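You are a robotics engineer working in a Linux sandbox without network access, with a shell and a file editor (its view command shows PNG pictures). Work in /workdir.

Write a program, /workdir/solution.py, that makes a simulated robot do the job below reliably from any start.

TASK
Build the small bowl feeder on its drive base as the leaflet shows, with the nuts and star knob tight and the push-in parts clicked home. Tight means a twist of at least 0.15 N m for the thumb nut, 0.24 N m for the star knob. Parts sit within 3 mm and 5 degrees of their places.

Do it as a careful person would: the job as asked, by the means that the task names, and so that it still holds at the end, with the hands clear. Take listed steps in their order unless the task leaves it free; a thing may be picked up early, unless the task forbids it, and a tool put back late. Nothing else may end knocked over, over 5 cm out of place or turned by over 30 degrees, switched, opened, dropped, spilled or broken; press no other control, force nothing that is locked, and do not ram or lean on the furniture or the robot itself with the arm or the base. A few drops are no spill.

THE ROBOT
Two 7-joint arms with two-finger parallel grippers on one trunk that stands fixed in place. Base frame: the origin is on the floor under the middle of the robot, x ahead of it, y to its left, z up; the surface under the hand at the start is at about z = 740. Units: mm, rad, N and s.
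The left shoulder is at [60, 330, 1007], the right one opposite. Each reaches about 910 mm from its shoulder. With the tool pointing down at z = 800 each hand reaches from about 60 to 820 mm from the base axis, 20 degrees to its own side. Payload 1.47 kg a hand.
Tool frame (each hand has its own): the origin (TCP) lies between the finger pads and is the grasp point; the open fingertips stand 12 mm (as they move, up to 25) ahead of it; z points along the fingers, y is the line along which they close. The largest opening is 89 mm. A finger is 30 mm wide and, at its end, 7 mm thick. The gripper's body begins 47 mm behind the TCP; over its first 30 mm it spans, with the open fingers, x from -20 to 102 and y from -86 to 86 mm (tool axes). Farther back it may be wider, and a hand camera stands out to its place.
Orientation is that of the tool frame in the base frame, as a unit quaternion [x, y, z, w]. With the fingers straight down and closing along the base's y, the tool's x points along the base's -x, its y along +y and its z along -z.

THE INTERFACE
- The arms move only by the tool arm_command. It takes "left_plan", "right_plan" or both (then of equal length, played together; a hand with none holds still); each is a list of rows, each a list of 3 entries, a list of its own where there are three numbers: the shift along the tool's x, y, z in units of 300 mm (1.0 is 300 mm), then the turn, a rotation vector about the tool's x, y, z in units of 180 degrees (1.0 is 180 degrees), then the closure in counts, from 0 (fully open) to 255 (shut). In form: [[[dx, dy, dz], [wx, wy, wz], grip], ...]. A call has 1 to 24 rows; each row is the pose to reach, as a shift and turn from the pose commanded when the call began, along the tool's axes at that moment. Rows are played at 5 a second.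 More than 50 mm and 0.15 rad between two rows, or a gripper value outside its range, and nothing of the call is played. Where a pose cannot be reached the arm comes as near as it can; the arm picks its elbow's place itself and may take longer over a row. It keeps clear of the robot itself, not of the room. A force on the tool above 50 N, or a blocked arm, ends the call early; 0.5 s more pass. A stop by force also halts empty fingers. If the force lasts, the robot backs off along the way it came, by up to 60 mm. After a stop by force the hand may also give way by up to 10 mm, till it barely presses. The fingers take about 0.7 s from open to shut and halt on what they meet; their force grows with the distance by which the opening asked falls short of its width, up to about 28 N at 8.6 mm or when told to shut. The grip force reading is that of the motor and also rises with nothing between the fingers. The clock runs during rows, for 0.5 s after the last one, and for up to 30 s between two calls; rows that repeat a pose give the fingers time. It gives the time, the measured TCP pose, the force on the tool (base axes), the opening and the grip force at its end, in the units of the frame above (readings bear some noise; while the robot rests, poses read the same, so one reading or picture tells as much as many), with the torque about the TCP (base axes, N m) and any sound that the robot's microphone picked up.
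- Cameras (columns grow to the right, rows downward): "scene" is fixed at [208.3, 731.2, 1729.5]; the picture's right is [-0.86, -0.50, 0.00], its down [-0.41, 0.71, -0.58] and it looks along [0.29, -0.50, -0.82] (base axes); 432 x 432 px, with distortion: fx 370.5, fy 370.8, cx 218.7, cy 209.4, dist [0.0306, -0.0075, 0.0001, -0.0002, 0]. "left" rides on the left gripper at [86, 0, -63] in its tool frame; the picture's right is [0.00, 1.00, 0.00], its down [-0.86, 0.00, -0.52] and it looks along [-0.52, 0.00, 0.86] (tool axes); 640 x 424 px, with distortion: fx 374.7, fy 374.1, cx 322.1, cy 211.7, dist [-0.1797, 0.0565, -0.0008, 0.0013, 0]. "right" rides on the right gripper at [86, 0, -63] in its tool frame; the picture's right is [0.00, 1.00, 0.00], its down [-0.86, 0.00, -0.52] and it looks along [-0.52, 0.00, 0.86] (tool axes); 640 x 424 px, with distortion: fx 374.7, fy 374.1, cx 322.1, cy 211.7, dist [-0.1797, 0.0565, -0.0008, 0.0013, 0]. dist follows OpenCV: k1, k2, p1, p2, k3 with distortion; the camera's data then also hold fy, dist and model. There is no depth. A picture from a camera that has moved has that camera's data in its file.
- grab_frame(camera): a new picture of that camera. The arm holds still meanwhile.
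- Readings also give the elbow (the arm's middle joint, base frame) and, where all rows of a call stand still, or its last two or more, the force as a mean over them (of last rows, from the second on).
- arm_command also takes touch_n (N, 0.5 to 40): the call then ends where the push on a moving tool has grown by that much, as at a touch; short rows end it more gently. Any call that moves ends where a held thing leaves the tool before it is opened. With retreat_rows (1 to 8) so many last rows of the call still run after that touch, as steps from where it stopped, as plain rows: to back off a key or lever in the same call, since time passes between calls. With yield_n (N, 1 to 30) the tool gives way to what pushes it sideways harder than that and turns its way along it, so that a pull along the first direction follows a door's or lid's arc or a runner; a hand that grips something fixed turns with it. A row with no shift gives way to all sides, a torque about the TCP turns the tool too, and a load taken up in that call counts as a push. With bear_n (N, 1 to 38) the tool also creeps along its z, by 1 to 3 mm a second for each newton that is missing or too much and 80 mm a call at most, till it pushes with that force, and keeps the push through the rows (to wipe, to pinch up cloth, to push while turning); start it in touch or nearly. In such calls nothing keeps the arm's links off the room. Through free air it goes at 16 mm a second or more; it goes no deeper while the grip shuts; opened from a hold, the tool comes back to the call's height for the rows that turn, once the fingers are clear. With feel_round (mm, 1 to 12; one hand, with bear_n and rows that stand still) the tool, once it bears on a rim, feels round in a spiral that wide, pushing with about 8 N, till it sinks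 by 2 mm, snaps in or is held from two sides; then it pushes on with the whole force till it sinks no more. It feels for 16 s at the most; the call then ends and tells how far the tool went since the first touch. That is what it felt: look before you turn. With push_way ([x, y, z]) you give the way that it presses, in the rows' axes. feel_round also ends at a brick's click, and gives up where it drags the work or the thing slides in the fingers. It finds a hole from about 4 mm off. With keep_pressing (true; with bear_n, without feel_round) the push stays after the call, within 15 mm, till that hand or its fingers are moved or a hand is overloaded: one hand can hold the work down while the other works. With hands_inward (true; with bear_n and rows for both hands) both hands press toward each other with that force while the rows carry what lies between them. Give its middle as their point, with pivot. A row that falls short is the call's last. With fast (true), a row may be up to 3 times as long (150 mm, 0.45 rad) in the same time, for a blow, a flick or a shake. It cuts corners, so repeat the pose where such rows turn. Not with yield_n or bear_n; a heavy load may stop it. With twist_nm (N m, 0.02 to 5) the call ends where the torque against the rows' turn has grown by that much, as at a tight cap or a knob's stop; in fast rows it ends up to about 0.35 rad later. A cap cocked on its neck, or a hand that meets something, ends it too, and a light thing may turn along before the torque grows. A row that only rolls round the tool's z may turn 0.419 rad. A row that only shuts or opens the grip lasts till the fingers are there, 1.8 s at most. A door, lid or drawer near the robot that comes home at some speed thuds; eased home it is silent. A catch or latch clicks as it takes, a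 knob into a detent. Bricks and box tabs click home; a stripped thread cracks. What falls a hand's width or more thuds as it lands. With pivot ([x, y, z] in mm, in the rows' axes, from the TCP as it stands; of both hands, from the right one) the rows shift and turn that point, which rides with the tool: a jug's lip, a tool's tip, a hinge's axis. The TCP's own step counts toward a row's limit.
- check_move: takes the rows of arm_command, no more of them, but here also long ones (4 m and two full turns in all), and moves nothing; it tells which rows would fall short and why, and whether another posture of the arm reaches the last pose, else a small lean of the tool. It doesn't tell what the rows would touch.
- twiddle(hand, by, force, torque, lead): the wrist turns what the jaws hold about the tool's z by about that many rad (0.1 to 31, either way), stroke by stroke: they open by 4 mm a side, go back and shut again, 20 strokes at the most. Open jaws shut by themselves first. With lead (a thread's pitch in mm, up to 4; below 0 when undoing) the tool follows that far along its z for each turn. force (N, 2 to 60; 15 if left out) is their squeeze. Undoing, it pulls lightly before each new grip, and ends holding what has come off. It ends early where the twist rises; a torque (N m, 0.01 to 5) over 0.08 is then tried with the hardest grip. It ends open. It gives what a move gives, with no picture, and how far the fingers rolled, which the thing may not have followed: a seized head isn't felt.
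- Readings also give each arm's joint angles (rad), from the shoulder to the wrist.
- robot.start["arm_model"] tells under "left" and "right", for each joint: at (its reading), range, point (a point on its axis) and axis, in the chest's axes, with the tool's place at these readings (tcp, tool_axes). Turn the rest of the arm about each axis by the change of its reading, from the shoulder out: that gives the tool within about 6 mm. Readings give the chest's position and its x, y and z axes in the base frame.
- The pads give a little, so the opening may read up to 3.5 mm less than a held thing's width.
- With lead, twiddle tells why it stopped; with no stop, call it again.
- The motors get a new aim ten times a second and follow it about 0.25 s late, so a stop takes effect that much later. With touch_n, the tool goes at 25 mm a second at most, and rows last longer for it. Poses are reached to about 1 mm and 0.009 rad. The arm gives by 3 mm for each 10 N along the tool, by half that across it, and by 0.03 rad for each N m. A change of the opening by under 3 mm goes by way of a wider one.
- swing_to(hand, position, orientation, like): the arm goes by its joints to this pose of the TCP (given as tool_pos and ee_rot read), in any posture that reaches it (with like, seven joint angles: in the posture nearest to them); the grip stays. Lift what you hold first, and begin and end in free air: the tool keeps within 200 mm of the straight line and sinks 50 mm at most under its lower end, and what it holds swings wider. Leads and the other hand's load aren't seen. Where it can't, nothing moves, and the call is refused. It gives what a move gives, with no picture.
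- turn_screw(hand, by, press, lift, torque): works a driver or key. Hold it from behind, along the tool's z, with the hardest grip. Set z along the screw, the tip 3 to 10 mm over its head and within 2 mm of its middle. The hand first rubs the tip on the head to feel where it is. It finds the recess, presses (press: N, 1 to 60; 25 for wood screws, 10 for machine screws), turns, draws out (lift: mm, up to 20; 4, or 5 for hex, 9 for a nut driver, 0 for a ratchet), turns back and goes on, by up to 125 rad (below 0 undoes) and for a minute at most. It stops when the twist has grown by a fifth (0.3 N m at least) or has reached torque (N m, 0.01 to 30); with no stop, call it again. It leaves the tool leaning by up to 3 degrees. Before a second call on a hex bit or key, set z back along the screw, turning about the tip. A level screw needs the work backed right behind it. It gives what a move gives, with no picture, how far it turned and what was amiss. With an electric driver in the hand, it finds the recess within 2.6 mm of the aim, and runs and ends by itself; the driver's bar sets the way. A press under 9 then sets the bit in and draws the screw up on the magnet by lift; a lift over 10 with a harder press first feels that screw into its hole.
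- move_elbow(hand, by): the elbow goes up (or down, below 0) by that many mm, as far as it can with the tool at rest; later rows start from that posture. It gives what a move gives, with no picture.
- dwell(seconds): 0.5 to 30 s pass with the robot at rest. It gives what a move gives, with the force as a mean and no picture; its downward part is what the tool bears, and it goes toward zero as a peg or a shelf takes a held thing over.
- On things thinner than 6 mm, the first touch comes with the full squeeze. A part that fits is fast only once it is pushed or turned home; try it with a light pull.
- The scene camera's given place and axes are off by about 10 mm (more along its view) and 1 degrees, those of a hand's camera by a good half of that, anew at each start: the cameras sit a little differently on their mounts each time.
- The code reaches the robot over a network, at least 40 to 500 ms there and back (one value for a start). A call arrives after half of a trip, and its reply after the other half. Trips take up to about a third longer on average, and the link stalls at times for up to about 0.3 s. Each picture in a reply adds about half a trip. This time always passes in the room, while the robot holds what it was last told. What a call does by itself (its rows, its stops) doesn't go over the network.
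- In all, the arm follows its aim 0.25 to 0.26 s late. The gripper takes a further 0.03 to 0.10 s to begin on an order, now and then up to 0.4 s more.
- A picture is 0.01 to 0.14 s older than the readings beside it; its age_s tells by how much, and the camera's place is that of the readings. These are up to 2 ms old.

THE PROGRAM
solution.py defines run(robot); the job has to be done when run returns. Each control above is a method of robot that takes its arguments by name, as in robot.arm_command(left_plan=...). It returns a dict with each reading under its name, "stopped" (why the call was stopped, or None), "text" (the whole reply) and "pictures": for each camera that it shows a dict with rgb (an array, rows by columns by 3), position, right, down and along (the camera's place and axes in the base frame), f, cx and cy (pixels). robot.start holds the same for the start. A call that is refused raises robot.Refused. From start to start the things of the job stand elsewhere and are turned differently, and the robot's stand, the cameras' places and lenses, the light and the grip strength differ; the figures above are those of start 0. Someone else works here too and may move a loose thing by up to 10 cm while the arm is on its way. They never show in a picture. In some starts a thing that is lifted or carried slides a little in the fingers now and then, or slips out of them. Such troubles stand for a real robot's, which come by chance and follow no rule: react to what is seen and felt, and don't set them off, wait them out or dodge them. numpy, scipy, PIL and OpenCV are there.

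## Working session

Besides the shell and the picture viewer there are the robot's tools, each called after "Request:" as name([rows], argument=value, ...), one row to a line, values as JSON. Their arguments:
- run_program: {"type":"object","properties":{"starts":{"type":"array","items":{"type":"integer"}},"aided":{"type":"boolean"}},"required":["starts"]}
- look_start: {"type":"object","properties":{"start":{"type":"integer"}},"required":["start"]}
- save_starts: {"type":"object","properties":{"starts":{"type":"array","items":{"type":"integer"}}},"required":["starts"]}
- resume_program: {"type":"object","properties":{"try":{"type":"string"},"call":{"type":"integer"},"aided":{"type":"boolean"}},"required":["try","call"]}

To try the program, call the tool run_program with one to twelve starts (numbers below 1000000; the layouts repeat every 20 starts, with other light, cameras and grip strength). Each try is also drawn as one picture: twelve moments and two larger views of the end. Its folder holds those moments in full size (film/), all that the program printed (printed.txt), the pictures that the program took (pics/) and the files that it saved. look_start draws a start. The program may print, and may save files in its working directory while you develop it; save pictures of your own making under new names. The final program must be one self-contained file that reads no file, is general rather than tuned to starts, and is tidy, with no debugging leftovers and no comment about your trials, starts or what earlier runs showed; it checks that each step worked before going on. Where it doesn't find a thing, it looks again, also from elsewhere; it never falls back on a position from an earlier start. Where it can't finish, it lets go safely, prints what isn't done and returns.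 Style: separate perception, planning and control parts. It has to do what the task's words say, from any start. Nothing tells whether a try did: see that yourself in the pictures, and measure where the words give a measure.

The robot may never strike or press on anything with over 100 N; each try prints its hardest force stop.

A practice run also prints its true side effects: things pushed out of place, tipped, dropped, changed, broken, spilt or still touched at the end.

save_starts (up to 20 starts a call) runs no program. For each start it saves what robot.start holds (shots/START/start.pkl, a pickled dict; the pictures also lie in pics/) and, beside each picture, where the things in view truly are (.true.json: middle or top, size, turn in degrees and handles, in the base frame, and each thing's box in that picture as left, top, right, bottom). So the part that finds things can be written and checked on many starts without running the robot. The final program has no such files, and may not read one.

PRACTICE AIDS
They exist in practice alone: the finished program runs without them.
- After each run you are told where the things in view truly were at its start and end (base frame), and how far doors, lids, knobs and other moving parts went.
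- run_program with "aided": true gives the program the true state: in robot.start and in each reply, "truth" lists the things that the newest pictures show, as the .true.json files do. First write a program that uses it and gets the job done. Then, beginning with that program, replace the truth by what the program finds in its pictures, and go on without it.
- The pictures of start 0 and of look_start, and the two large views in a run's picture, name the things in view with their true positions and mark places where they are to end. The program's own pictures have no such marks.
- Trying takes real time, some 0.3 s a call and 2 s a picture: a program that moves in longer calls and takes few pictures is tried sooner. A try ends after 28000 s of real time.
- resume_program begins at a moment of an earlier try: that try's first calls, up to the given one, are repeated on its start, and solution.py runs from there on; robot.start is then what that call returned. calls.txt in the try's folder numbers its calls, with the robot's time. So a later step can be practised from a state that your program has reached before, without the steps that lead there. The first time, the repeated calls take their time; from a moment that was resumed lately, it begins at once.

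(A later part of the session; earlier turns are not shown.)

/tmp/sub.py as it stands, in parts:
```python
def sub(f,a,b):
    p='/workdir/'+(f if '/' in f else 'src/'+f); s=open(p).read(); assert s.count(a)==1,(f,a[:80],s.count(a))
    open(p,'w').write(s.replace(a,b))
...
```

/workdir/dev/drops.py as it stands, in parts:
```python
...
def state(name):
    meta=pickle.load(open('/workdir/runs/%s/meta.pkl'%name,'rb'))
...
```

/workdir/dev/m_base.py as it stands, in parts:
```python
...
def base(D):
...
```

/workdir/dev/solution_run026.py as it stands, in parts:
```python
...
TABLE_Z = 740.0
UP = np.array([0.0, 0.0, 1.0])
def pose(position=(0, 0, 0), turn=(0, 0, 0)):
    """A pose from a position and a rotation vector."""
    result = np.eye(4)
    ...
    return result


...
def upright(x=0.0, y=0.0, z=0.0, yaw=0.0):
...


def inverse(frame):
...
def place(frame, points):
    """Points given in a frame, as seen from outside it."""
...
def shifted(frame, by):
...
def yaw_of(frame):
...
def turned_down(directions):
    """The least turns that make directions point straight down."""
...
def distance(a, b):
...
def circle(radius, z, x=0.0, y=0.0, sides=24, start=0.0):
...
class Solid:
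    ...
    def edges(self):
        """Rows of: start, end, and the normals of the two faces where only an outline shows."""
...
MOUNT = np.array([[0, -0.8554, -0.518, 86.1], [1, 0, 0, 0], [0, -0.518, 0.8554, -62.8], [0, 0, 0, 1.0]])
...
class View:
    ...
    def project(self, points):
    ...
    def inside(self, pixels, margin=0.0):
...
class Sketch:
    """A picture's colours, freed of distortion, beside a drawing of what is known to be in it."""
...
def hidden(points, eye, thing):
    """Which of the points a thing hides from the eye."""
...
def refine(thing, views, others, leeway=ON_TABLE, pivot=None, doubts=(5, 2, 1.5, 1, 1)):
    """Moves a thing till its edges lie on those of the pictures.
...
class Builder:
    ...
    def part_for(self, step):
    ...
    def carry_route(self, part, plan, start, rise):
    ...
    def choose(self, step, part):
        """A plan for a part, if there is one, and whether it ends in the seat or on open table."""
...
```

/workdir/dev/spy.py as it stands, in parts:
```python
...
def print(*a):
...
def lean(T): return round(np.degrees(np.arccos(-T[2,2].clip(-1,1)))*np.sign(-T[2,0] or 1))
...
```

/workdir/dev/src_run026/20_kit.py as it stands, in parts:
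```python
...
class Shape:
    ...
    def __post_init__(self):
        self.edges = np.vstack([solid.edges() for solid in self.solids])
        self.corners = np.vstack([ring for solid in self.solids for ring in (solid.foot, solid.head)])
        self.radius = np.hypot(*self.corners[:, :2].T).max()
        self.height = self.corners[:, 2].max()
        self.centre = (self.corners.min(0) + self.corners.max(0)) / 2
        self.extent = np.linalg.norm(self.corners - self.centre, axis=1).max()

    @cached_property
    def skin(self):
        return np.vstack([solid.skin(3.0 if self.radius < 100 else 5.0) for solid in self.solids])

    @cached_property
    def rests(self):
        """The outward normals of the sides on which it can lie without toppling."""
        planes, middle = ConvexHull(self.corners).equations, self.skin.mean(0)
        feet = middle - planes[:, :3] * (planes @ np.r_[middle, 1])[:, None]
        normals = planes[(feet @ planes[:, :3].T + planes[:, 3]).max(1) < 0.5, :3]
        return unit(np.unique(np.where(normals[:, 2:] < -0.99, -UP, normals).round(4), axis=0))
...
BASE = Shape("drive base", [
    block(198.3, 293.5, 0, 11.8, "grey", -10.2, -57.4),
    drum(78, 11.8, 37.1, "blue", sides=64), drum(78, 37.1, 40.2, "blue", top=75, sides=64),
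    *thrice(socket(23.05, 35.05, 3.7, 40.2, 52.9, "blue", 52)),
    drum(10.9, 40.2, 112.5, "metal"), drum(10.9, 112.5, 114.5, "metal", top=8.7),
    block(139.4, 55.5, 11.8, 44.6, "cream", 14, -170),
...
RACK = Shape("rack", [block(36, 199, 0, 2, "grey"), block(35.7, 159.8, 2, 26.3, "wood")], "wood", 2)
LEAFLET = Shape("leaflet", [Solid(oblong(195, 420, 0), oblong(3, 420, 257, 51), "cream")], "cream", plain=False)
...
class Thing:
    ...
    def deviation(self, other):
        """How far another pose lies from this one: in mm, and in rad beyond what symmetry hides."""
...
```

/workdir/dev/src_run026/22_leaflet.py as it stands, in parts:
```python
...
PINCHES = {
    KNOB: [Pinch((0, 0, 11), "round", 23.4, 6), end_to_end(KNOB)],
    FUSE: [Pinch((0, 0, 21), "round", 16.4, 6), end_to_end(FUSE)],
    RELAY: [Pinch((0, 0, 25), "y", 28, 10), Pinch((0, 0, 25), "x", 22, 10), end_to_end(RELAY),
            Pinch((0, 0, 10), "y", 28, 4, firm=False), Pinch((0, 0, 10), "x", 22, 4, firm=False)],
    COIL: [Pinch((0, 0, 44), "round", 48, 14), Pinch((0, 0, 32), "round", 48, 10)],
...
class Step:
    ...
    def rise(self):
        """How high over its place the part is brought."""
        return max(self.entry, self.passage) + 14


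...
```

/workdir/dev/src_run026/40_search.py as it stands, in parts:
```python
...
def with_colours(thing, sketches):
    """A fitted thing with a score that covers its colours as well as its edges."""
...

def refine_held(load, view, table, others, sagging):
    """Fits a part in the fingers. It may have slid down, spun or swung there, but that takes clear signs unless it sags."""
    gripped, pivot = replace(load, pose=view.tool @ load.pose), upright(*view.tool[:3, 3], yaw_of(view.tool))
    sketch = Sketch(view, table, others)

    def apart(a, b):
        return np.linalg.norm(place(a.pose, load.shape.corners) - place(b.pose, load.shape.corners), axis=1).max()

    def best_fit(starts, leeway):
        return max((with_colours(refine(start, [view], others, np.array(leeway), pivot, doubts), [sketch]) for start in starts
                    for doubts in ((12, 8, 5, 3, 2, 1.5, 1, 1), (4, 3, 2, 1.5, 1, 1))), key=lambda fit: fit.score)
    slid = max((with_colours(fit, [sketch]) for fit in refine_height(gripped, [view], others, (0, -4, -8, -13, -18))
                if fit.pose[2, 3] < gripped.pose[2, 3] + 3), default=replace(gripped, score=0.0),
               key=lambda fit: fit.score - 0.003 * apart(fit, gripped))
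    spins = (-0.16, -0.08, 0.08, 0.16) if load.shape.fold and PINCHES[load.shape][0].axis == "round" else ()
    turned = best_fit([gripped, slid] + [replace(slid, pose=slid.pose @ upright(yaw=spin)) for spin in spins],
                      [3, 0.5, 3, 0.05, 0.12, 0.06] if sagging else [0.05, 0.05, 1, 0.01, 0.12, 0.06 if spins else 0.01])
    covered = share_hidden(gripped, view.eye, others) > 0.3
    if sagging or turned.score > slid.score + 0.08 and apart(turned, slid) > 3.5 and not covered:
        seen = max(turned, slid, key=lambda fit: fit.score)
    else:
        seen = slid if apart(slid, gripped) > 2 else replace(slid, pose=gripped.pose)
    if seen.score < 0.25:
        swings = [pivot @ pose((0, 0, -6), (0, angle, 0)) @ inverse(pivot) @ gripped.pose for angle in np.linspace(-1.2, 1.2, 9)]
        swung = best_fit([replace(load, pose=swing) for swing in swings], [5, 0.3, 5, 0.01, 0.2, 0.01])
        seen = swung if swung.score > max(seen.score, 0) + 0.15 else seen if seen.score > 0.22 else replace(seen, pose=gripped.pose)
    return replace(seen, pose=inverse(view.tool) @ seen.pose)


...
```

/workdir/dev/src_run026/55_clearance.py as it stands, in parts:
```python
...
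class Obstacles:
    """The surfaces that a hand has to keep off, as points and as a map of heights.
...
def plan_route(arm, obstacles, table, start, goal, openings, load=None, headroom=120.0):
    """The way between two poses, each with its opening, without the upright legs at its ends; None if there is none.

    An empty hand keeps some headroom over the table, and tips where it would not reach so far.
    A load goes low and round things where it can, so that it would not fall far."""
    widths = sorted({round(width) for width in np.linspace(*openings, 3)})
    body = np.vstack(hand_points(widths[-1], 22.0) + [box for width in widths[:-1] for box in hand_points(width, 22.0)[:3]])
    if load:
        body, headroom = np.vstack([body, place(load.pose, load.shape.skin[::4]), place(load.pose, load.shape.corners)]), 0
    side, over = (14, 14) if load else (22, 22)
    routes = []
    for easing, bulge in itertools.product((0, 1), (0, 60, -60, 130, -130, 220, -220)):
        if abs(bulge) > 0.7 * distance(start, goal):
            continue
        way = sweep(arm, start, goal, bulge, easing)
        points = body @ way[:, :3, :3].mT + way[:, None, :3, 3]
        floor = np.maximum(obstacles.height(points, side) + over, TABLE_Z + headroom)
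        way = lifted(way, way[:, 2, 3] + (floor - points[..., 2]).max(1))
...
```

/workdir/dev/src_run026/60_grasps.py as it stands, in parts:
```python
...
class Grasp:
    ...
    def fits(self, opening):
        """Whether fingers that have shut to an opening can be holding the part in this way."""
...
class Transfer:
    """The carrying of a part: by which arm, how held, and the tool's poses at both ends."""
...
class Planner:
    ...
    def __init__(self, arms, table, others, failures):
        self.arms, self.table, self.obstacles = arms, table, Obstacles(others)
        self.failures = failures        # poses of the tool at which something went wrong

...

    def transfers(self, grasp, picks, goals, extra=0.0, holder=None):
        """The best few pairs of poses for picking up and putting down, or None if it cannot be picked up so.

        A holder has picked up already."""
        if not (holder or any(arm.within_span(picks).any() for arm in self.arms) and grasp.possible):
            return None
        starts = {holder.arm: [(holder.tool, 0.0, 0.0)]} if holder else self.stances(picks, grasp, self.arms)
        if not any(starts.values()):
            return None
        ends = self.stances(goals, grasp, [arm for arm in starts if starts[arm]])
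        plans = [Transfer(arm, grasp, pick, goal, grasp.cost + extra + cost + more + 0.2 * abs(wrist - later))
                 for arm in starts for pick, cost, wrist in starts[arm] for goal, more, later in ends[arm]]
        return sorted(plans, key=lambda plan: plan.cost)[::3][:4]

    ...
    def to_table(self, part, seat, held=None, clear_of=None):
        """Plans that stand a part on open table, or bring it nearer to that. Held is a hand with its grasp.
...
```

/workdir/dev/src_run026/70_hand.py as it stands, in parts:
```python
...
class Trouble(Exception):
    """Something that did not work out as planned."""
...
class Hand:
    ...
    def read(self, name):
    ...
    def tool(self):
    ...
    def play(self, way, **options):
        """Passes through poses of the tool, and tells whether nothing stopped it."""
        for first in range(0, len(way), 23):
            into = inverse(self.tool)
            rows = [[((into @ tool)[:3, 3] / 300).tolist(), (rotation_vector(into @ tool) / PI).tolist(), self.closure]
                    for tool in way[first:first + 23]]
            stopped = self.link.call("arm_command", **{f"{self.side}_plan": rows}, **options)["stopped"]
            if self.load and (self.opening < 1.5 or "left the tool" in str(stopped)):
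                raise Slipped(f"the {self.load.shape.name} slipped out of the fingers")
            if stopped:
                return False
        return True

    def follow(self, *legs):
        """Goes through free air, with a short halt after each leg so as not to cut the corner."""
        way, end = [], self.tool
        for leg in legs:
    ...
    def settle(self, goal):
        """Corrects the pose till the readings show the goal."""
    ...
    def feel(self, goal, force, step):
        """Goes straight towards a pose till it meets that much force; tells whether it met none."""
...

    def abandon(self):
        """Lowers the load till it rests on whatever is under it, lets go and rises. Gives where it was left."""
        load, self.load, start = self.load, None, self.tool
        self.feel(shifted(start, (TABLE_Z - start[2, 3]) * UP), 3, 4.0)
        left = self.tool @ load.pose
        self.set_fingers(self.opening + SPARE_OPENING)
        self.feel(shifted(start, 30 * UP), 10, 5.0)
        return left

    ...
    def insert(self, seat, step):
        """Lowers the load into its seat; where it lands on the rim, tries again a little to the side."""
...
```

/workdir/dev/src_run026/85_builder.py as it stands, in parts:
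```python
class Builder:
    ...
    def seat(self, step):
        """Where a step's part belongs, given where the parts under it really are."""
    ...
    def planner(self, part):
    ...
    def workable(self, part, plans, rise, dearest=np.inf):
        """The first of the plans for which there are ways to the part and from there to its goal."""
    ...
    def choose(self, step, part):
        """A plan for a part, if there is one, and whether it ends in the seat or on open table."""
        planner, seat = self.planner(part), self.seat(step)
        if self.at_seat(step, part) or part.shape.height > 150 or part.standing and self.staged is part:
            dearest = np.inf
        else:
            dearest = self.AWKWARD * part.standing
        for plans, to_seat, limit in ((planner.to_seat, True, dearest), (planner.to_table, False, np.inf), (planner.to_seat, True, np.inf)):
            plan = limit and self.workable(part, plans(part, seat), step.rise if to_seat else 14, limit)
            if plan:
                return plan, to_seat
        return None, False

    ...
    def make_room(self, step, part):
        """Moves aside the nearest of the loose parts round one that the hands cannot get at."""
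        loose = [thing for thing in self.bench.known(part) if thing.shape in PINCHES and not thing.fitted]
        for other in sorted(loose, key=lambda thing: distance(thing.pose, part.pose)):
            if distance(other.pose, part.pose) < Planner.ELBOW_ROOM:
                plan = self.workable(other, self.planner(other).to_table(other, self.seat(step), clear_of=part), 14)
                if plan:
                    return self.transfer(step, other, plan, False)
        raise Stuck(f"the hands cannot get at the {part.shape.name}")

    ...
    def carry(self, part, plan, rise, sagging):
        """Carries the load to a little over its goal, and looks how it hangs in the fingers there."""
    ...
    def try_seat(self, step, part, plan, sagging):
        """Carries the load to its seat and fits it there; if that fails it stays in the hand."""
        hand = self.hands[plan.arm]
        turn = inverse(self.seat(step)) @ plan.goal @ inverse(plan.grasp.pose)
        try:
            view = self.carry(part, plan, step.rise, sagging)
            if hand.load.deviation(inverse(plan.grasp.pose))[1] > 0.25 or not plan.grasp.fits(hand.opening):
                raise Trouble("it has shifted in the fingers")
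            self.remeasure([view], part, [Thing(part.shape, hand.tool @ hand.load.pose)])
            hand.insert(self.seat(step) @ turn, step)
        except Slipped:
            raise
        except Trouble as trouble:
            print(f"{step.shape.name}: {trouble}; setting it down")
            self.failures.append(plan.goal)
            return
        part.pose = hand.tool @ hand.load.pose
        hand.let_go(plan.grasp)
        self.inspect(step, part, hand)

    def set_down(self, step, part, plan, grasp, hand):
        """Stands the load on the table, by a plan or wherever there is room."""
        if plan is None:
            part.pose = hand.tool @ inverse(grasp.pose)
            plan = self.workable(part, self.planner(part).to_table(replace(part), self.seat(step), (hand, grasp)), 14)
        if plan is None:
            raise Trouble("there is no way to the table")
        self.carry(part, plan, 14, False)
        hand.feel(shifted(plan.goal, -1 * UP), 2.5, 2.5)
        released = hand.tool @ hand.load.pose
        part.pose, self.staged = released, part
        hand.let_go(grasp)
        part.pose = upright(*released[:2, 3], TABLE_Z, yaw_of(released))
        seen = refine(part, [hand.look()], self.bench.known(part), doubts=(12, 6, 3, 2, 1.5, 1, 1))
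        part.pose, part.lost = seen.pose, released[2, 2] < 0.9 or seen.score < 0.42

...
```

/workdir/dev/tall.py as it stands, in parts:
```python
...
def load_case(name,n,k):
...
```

```bash
cd /workdir; python - <<'E'
exec(open('/workdir/dev/sub.py').read())
sub('20_kit.py','''        self.extent = np.linalg.norm(self.corners - self.centre, axis=1).max()

''','''        self.extent = np.linalg.norm(self.corners - self.centre, axis=1).max()
        self.slender = self.height > 10 * self.radius
        self.clearance = 30 if self.slender else 14     # how far over things it is carried

    @cached_property
    def ends(self):
        """The shape without its long upright edges."""
        ends = replace(self)
        ends.edges = self.edges[abs(self.edges[:, 2] - self.edges[:, 5]) < self.height / 2]
        return ends

''')
sub('22_leaflet.py','max(self.entry, self.passage) + 14','max(self.entry, self.passage) + self.shape.clearance')
sub('55_clearance.py','(14, 14) if load','(14, load.shape.clearance) if load')
sub('40_search.py','''    sketch = Sketch(view, table, others)

    def apart''','''    sketch = Sketch(view, table, others)
    if load.shape.slender and gripped.pose[2, 2] > 0.9 and view.inside(view.project(gripped.pose[:3, 3]), 30):
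        return replace(load, pose=inverse(view.tool) @ refine_hanging(gripped, view, sketch, others, sagging))

    def apart''')
sub('40_search.py','''def refine_held(''','''def refine_hanging(gripped, view, sketch, others, sagging):
    """The pose of a slender part that hangs from the fingers. Only its ends tell how it has slid or swung."""
    pivot, head = upright(*place(view.tool, 12 * UP), yaw_of(view.tool)), gripped.shape.height * UP

    def fit(slide, swing, leeway):
        start = Thing(gripped.shape.ends, pivot @ pose(turn=(0, swing, 0)) @ pose(-slide * UP) @ inverse(pivot) @ gripped.pose)
        seen = refine(start, [view], others, np.array([0.3, 0.5, 2, 0.01, leeway, 0.01]), pivot, (2.5, 2, 1.5, 1))
        return with_colours(seen, [sketch]).score - 0.3 * abs(swing), seen.pose
    merit, best = max((fit(slide, swing, 0.03) for slide in range(0, 30, 4) for swing in np.linspace(-0.25, 0.25, 11)),
                      key=lambda found: found[0])
    slid = np.linalg.norm(place(best, head) - place(gripped.pose, head)) > 4
    return best if merit > fit(0, 0, 0.005)[0] + (0.08 if slid else 0.0 if sagging else 0.15) else gripped.pose


def refine_held(''')
sub('60_grasps.py','''        self.arms, self.table, self.obstacles = arms, table, Obstacles(others)
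''','''        self.arms, self.table, self.others, self.obstacles = arms, table, others, Obstacles(others)
''')
sub('60_grasps.py','''        plans = [Transfer(arm, grasp, pick, goal, grasp.cost + extra + cost + more + 0.2 * abs(wrist - later))
''','''        if grasp.shape.slender:
            ends = {arm: [(goal, cost + self.blindness(goal, grasp), wrist) for goal, cost, wrist in ends[arm]] for arm in ends}
        plans = [Transfer(arm, grasp, pick, goal, grasp.cost + extra + cost + more + 0.2 * abs(wrist - later))
''')
sub('60_grasps.py','''    def transfers(self''','''    def blindness(self, tool, grasp):
        """The cost of a pose from which other things hide the place of the load's foot from the hand's camera."""
        around = place(tool @ inverse(grasp.pose), circle(2 * grasp.shape.radius, 40, sides=8))
        return 3.0 * any(hidden(around, (tool @ MOUNT)[:3, 3], other).any() for other in self.others)

    def transfers(self''')
sub('70_hand.py','''    def abandon(self):''','''    def stand_load(self):
        """Rights the load, and lowers it till its foot touches the table."""
        at, axis = self.tool[:3, 3], (self.tool @ self.load.pose)[:3, 2]
        righted = pose(at, turned_down(-axis).as_rotvec()) @ pose(-at) @ self.tool
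        self.settle(righted)
        self.feel(shifted(righted, (TABLE_Z - self.load.shape.clearance - (righted @ self.load.pose)[2, 3]) * UP), 2.5, 2.5)

    def abandon(self):''')
sub('70_hand.py','''                return True
        return down or not clicks
''','''                return True
        if clicks and self.load.shape.slender:
            raise Trouble(f"the {self.load.shape.name} did not click, and might topple if let go")
        return down or not clicks
''')
sub('85_builder.py','part.shape.height > 150','part.shape.slender')
sub('85_builder.py','step.rise if to_seat else 14','step.rise if to_seat else part.shape.clearance')
sub('85_builder.py','''                plan = self.workable(other, self.planner(other).to_table(other, self.seat(step), clear_of=part), 14)
                if plan:
''','''                plans = self.planner(other).to_table(other, self.seat(step), clear_of=part)
                if plan := self.workable(other, plans, other.shape.clearance):
''')
sub('85_builder.py','''            plan = self.workable(part, self.planner(part).to_table(replace(part), self.seat(step), (hand, grasp)), 14)
''','''            plans = self.planner(part).to_table(replace(part), self.seat(step), (hand, grasp))
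            plan = self.workable(part, plans, part.shape.clearance)
''')
sub('85_builder.py','''        self.carry(part, plan, 14, False)
        hand.feel(shifted(plan.goal, -1 * UP), 2.5, 2.5)
''','''        self.carry(part, plan, part.shape.clearance, part.shape.slender)
        if part.shape.slender and (hand.tool @ hand.load.pose)[2, 2] > 0.95:
            hand.stand_load()
        else:
            hand.feel(shifted(plan.goal, -1 * UP), 2.5, 2.5)
''')
sub('85_builder.py','''            if hand.load.deviation(inverse(plan.grasp.pose))[1] > 0.25 or not plan.grasp.fits(hand.opening):
''','''            tolerable = 0.07 if part.shape.slender and not sagging else 0.25
            if hand.load.deviation(inverse(plan.grasp.pose))[1] > tolerable or not plan.grasp.fits(hand.opening):
''')
E
cat > /tmp/h.py <<'E'
import sys; sys.path.insert(0,'/workdir/dev')
from tall import *
print([s.name for s in [*PINCHES,BASE,RACK,LEAFLET] if s.slender])
C=pickle.load(open('/tmp/tall.pkl','rb'))+[('026_start78',18,98),('026_start86',14,82),('026_start86',14,85),('026_start79',18,172),('026_start79',18,175)]
def one(c):
    load,v,table,others=load_case(*c); out=[]
    for sag in (False,True)[:1+(c in C[-5:])]:
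        s=refine_held(load,v,table,others,sag)
        if distance(s.pose,load.pose)>0.01: out.append('%s sag %d foot %s angle %.2f'%(c,sag,(s.pose-load.pose)[:3,3].round(1),s.deviation(load.pose)[1]))
    return out
if __name__=='__main__':
    from multiprocessing import Pool
    cv2.setNumThreads(1)
    with Pool(2) as p: print('\n'.join(sum(p.map(one,C),[])))
E
OMP_NUM_THREADS=1 python /tmp/h.py; cat dev/drops.py
```

```text
['rail pillar', 'square post']
('026_start78', 18, 97) sag 0 foot [-20.    0.   18.8] angle 0.11
('026_start86', 14, 81) sag 0 foot [-3.2 -0.2 26.3] angle 0.01
('026_start78', 18, 98) sag 0 foot [-20.7  -1.9  -1.7] angle 0.13
('026_start78', 18, 98) sag 1 foot [-20.7  -1.9  -1.7] angle 0.13
('026_start86', 14, 82) sag 0 foot [ 2.6  1.7 26.9] angle 0.02
('026_start86', 14, 82) sag 1 foot [ 2.6  1.7 26.9] angle 0.02
('026_start86', 14, 85) sag 1 foot [ 6.2  0.5 -0.6] angle 0.04
('026_start79', 18, 175) sag 1 foot [-7.4 -0.1 -0.7] angle 0.04
# offline: chains of plans for parts that have fallen somewhere near their way
from fake import *
from multiprocessing import Pool
from scipy.spatial import cKDTree, ConvexHull
HULL={}
def rest(shape,T):
    if shape not in HULL: HULL[shape]=(ConvexHull(shape.corners).equations,shape.skin.mean(0)*[1,1,0.9 if shape is not CONE else 0.65])
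    eq,c=HULL[shape]; d=-T[2,:3]; h=-(eq[:,:3]@c+eq[:,3]); d0=d
    for _ in range(30):
        k=np.argmax(eq[:,:3]@d/h); d=eq[k,:3]
    if d[2]<-0.99: d=-UP
    R=Rotation.align_vectors([-UP],[T[:3,:3]@d])[0].as_matrix()@T[:3,:3]
    P=np.eye(4); P[:3,:3]=R; P[:3,3]=np.r_[place(T,c)[:2],TABLE_Z+((shape.corners-c)@d).max()]-R@c
    return P
def chain(b,step,part):
    b.staged=None; b.failures=[]; b.beyond_grip=part; out=[]; old={t:t.pose for t in b.bench.things}; done=[]
    def transfer(step,q,p,s):
        out.append('%s%s %.0f/%.1f l%d'%('' if q is part else q.shape.name+':','seat' if s else 'tab',p.cost,p.grasp.cost,lean(p.pick)))
        if s: return done.append(1)
        q.pose=rest(q.shape,p.goal@inverse(p.grasp.pose)); b.staged=q
        out[-1]+=' ->t%d'%np.degrees(np.arccos(q.pose[2,2].clip(-1,1)))
    b.transfer=transfer
    for n in range(8):
        try: b.fetch(step,part)
        except Stuck: out.append('NONE'); break
        if done: break
    for t in old: t.pose=old[t]
    return bool(done),out
def state(name):
    meta=pickle.load(open('/workdir/runs/%s/meta.pkl'%name,'rb'))
    return from_run(name,[k for k,m in enumerate(meta) if len(m['things'])>18][0]+1)
def f(name):
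    b=state(name); rng=np.random.default_rng(int(name.split('start')[1])+SEED); res=[]
    for ks,step in enumerate(b.steps):
        part=b.part_for(step); home=part.pose.copy(); seat=b.seat(step)
        tree=cKDTree(np.vstack([place(t.pose,t.shape.skin)[:,:2] for t in b.bench.known(part)]))
        for k in range(TRIES):
            for _ in range(200):
                a=rng.uniform(0,2*PI); u=rng.uniform()**2; T=np.eye(4); T[:3,:3]=Rotation.random(rng=rng).as_matrix()
                if part.shape in (BOWL,PLATE) or rng.uniform()<.15: T=upright(yaw=rng.uniform(0,7))
                if part.shape is BOWL: T=upright(yaw=rng.uniform(0,7))
                T[:3,3]=home[:3,3]*(1-u)+seat[:3,3]*u+rng.uniform(0,130)*np.array([np.cos(a),np.sin(a),0])
                part.pose=rest(part.shape,T); pts=place(part.pose,part.shape.skin)[:,:2]
                gap=tree.query(pts)[0].min()
                if gap>2.5 and (pts>b.bench.table[0]+5).all() and (pts<b.bench.table[1]-5).all(): break
            else: continue
            P=part.pose.copy(); d=min(np.hypot(*(part.middle-a.shoulder)[:2]) for a in b.hands); t0=time.time()
            if ONLY and part.shape.name not in ONLY: continue
            ok,out=chain(b,step,part); res.append((name,ks,P,ok,out,gap,d))
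            if not ok: print('%s %-14s %s tilt %d d %d gap %d: %s %.0fs'%(name,part.shape.name,P[:2,3].round(),np.degrees(np.arccos(P[2,2].clip(-1,1))),d,gap,out,time.time()-t0),flush=True)
        part.pose=seat; part.fitted=True
    return res
ONLY=os.environ.get('ONLY') and os.environ['ONLY'].split(',')
if __name__=='__main__':
    TRIES=int(sys.argv[1]); SEED=int(sys.argv[2])
    cv2.setNumThreads(1)
    names={}
    for d in sorted(glob.glob('/workdir/runs/02[02]_*')): names[int(d.split('start')[1])%20]=os.path.basename(d)
    with Pool(2) as p: res=sum(p.map(f,sys.argv[3:] or list(names.values()),1),[])
    pickle.dump(res,open('drops%d.pkl'%SEED,'wb'))
    print(len(res),'cases, failed',sum(not r[3] for r in res),'chain lengths',np.bincount([len(r[4]) for r in res if r[3]]))
```

```bash
cd /workdir; cat > /tmp/b2.py <<'E'
import sys; sys.path.insert(0,'/workdir/dev')
from drops import *
def g(name):
    b=state(name); res=[]
    for step in b.steps:
        part=b.part_for(step); seat=b.seat(step)
        if part.shape.slender:
            t0=time.time(); p,s=b.choose(step,part)
            if not p: res.append('NONE')
            else:
                way=b.carry_route(part,p,p.pick,step.rise)
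                res.append('%s c%.1f g%.1f y%d>%d l%d bl%d top%d %.0fs'%(b.hands[p.arm].side[0]+'ts'[s],p.cost,p.grasp.cost,np.degrees(yaw_of(p.pick)),np.degrees(yaw_of(p.goal)),lean(p.pick),b.planner(part).blindness(p.goal,p.grasp),(way@inverse(p.grasp.pose))[:,2,3].max()-740,time.time()-t0))
        part.pose=seat; part.fitted=True
    return name[-2:]+' %s '%b.bench.base.pose[:2,3].round()+' | '.join(res)
if __name__=='__main__':
    cv2.setNumThreads(1)
    names={}
    for d in sorted(glob.glob('/workdir/runs/02[0234]_*')): names[int(d.split('start')[1])%20]=os.path.basename(d)
    with Pool(2) as p:
        for r in p.imap(g,list(names.values())): print(r,flush=True)
E
OMP_NUM_THREADS=1 python /tmp/b2.py; cd /tmp; time ONLY="rail pillar,square post" OMP_NUM_THREADS=1 python /workdir/dev/drops.py 2 1
```

```text
36 [480.   5.] rs c0.5 g0.0 y58>89 l0 bl0 top61 0s | rs c0.0 g0.0 y-91>-60 l0 bl0 top74 0s | rs c0.1 g0.0 y-90>-90 l0 bl0 top83 0s
57 [630.   5.] rs c0.4 g0.0 y-111>-104 l0 bl0 top102 0s | rs c0.0 g0.0 y-126>-104 l0 bl0 top61 0s | rs c0.1 g0.0 y-90>-89 l0 bl0 top102 0s
58 [580. 105.] rs c0.5 g0.0 y69>90 l0 bl0 top61 0s | rs c0.0 g0.0 y-80>-59 l0 bl0 top61 0s | rs c0.1 g0.0 y-90>-89 l0 bl0 top111 0s
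59 [530.   5.] rs c0.5 g0.0 y53>90 l0 bl0 top61 0s | rs c0.0 g0.0 y-81>-59 l0 bl0 top74 0s | rs c0.1 g0.0 y-90>-89 l0 bl0 top111 0s
60 [530. 155.] rs c0.5 g0.0 y55>90 l0 bl0 top96 0s | rs c0.0 g0.0 y-34>0 l0 bl0 top74 0s | rs c0.2 g0.0 y-90>-89 l0 bl0 top111 0s
45 [480. 105.] rs c0.5 g0.0 y51>90 l0 bl0 top93 0s | rs c0.0 g0.0 y-38>0 l0 bl0 top74 0s | rs c0.1 g0.0 y-90>-89 l0 bl0 top83 0s
49 [480. -45.] rs c0.4 g0.0 y56>90 l0 bl0 top96 0s | rs c0.0 g0.0 y71>105 l0 bl0 top74 0s | rs c0.1 g0.0 y-89>-89 l0 bl0 top77 0s
51 [480. 105.] rs c0.5 g0.0 y51>90 l0 bl0 top61 0s | rs c0.0 g0.0 y126>165 l0 bl0 top74 0s | rs c0.1 g0.0 y-89>-89 l0 bl0 top74 0s
52 [480. -45.] rs c0.5 g0.0 y-126>-89 l0 bl0 top96 0s | rs c0.0 g0.0 y98>135 l0 bl0 top74 0s | rs c0.1 g0.0 y-89>-89 l0 bl0 top74 0s
53 [580.  55.] rs c0.5 g0.0 y57>90 l0 bl0 top96 0s | rs c0.0 g0.0 y102>135 l0 bl0 top61 0s | rs c0.1 g0.0 y-90>-89 l0 bl0 top111 0s
54 [530. -45.] rs c0.4 g0.0 y-116>-104 l0 bl0 top61 0s | rs c0.0 g0.0 y-101>-74 l0 bl0 top74 0s | rs c0.1 g0.0 y-89>-89 l0 bl0 top74 0s
55 [530. 155.] rs c0.5 g0.0 y63>90 l0 bl0 top96 0s | rs c0.0 g0.0 y-101>-74 l0 bl0 top74 0s | rs c0.2 g0.0 y-90>-89 l0 bl0 top111 0s
21 [580.   5.] rs c0.4 g0.0 y-117>-89 l0 bl0 top61 0s | rs c0.0 g0.0 y-42>-14 l0 bl0 top61 0s | rs c0.1 g0.0 y-90>-89 l0 bl0 top111 0s
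22 [480.  55.] rs c0.4 g0.0 y58>90 l0 bl0 top96 0s | rs c0.0 g0.0 y118>150 l0 bl0 top61 0s | rs c0.1 g0.0 y-90>-89 l0 bl0 top74 0s
23 [530. 155.] rs c0.5 g0.0 y55>89 l0 bl0 top96 0s | rs c0.0 g0.0 y130>164 l0 bl0 top74 0s | rs c0.2 g0.0 y-90>-90 l0 bl0 top111 0s
24 [530.   5.] rs c0.5 g0.0 y64>90 l0 bl0 top61 0s | rs c0.0 g0.0 y79>105 l0 bl0 top74 0s | rs c0.1 g0.0 y-89>-89 l0 bl0 top111 0s
26 [580. 105.] rs c0.4 g0.0 y63>90 l0 bl0 top93 0s | rs c0.0 g0.0 y78>105 l0 bl0 top61 0s | rs c0.1 g0.0 y-90>-89 l0 bl0 top111 0s
27 [480.  55.] rs c0.5 g0.0 y49>90 l0 bl0 top96 0s | rs c0.0 g0.0 y-115>-89 l0 bl0 top74 0s | rs c0.1 g0.0 y-89>-89 l0 bl0 top74 0s
28 [580.  55.] rs c0.5 g0.0 y57>90 l0 bl0 top96 0s | rs c0.0 g0.0 y-92>-59 l0 bl0 top61 0s | rs c0.1 g0.0 y-89>-89 l0 bl0 top111 0s
30 [530. 105.] rs c0.5 g0.0 y65>90 l0 bl0 top93 0s | rs c0.0 g0.0 y-99>-74 l0 bl0 top74 0s | rs c0.1 g0.0 y-90>-89 l0 bl0 top102 0s
020_start31 rail pillar    [ 377. -124.] tilt 90 d 457 gap 4: ['rail sensor:tab 3/0.0 l0 ->t0', 'NONE'] 13s
022_start40 rail pillar    [ 572. -120.] tilt 89 d 528 gap 12: ['rail pillar:tab 6/0.0 l-21 ->t0', 'rail sensor:tab 4/0.3 l7 ->t0', 'feed rail:tab 5/0.0 l0 ->t0', 'NONE'] 45s
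022_start44 rail pillar    [ 657. -408.] tilt 89 d 690 gap 22: ['square post:tab 6/0.0 l0 ->t0', 'level switch:tab 5/0.0 l0 ->t0', 'feed rail:tab 2/0.0 l0 ->t0', 'feed rail:tab 2/0.0 l0 ->t0', 'feed rail:tab 2/0.0 l0 ->t0', 'feed rail:tab 2/0.0 l0 ->t0', 'feed rail:tab 2/0.0 l0 ->t0', 'feed rail:tab 2/0.0 l0 ->t0'] 47s
120 cases, failed 3 chain lengths [ 0 83 34]
real	2m10.566s
user	4m6.272s
sys	0m0.828s
```

```bash
cd /workdir && diff -r dev/src_run026 src | head -300; wc -l src/*.py solution.py
```

```text
diff -r dev/src_run026/20_kit.py src/20_kit.py
16a17,25
>         self.slender = self.height > 10 * self.radius
>         self.clearance = 30 if self.slender else 14     # how far over things it is carried
> 
>     @cached_property
>     def ends(self):
>         """The shape without its long upright edges."""
>         ends = replace(self)
>         ends.edges = self.edges[abs(self.edges[:, 2] - self.edges[:, 5]) < self.height / 2]
>         return ends
diff -r dev/src_run026/22_leaflet.py src/22_leaflet.py
56c56
<         return max(self.entry, self.passage) + 14
---
>         return max(self.entry, self.passage) + self.shape.clearance
diff -r dev/src_run026/40_search.py src/40_search.py
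61a62,75
> def refine_hanging(gripped, view, sketch, others, sagging):
>     """The pose of a slender part that hangs from the fingers. Only its ends tell how it has slid or swung."""
>     pivot, head = upright(*place(view.tool, 12 * UP), yaw_of(view.tool)), gripped.shape.height * UP
> 
>     def fit(slide, swing, leeway):
>         start = Thing(gripped.shape.ends, pivot @ pose(turn=(0, swing, 0)) @ pose(-slide * UP) @ inverse(pivot) @ gripped.pose)
>         seen = refine(start, [view], others, np.array([0.3, 0.5, 2, 0.01, leeway, 0.01]), pivot, (2.5, 2, 1.5, 1))
>         return with_colours(seen, [sketch]).score - 0.3 * abs(swing), seen.pose
>     merit, best = max((fit(slide, swing, 0.03) for slide in range(0, 30, 4) for swing in np.linspace(-0.25, 0.25, 11)),
>                       key=lambda found: found[0])
>     slid = np.linalg.norm(place(best, head) - place(gripped.pose, head)) > 4
>     return best if merit > fit(0, 0, 0.005)[0] + (0.08 if slid else 0.0 if sagging else 0.15) else gripped.pose
> 
> 
65a80,81
>     if load.shape.slender and gripped.pose[2, 2] > 0.9 and view.inside(view.project(gripped.pose[:3, 3]), 30):
>         return replace(load, pose=inverse(view.tool) @ refine_hanging(gripped, view, sketch, others, sagging))
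diff -r dev/src_run026/55_clearance.py src/55_clearance.py
139c139
<     side, over = (14, 14) if load else (22, 22)
---
>     side, over = (14, load.shape.clearance) if load else (22, 22)
diff -r dev/src_run026/60_grasps.py src/60_grasps.py
123c123
<         self.arms, self.table, self.obstacles = arms, table, Obstacles(others)
---
>         self.arms, self.table, self.others, self.obstacles = arms, table, others, Obstacles(others)
148a149,153
>     def blindness(self, tool, grasp):
>         """The cost of a pose from which other things hide the place of the load's foot from the hand's camera."""
>         around = place(tool @ inverse(grasp.pose), circle(2 * grasp.shape.radius, 40, sides=8))
>         return 3.0 * any(hidden(around, (tool @ MOUNT)[:3, 3], other).any() for other in self.others)
> 
158a164,165
>         if grasp.shape.slender:
>             ends = {arm: [(goal, cost + self.blindness(goal, grasp), wrist) for goal, cost, wrist in ends[arm]] for arm in ends}
diff -r dev/src_run026/70_hand.py src/70_hand.py
142a143,149
>     def stand_load(self):
>         """Rights the load, and lowers it till its foot touches the table."""
>         at, axis = self.tool[:3, 3], (self.tool @ self.load.pose)[:3, 2]
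>         righted = pose(at, turned_down(-axis).as_rotvec()) @ pose(-at) @ self.tool
>         self.settle(righted)
>         self.feel(shifted(righted, (TABLE_Z - self.load.shape.clearance - (righted @ self.load.pose)[2, 3]) * UP), 2.5, 2.5)
> 
199a207,208
>         if clicks and self.load.shape.slender:
>             raise Trouble(f"the {self.load.shape.name} did not click, and might topple if let go")
diff -r dev/src_run026/85_builder.py src/85_builder.py
125c125
<         if self.at_seat(step, part) or part.shape.height > 150 or part.standing and self.staged is part:
---
>         if self.at_seat(step, part) or part.shape.slender or part.standing and self.staged is part:
130c130
<             plan = limit and self.workable(part, plans(part, seat), step.rise if to_seat else 14, limit)
---
>             plan = limit and self.workable(part, plans(part, seat), step.rise if to_seat else part.shape.clearance, limit)
152,153c152,153
<                 plan = self.workable(other, self.planner(other).to_table(other, self.seat(step), clear_of=part), 14)
<                 if plan:
---
>                 plans = self.planner(other).to_table(other, self.seat(step), clear_of=part)
>                 if plan := self.workable(other, plans, other.shape.clearance):
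210c210,211
<             if hand.load.deviation(inverse(plan.grasp.pose))[1] > 0.25 or not plan.grasp.fits(hand.opening):
---
>             tolerable = 0.07 if part.shape.slender and not sagging else 0.25
>             if hand.load.deviation(inverse(plan.grasp.pose))[1] > tolerable or not plan.grasp.fits(hand.opening):
228c229,230
<             plan = self.workable(part, self.planner(part).to_table(replace(part), self.seat(step), (hand, grasp)), 14)
---
>             plans = self.planner(part).to_table(replace(part), self.seat(step), (hand, grasp))
>             plan = self.workable(part, plans, part.shape.clearance)
231,232c233,237
<         self.carry(part, plan, 14, False)
<         hand.feel(shifted(plan.goal, -1 * UP), 2.5, 2.5)
---
>         self.carry(part, plan, part.shape.clearance, part.shape.slender)
>         if part.shape.slender and (hand.tool @ hand.load.pose)[2, 2] > 0.95:
>             hand.stand_load()
>         else:
>             hand.feel(shifted(plan.goal, -1 * UP), 2.5, 2.5)
    92 src/00_head.py
   104 src/10_solids.py
   155 src/20_kit.py
    77 src/22_leaflet.py
    25 src/25_gripper.py
   162 src/30_views.py
   202 src/35_edges.py
   269 src/40_search.py
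   101 src/50_kinematics.py
   175 src/55_clearance.py
   222 src/60_grasps.py
   229 src/70_hand.py
   176 src/80_bench.py
   320 src/85_builder.py
  2283 solution.py
  4592 total
```

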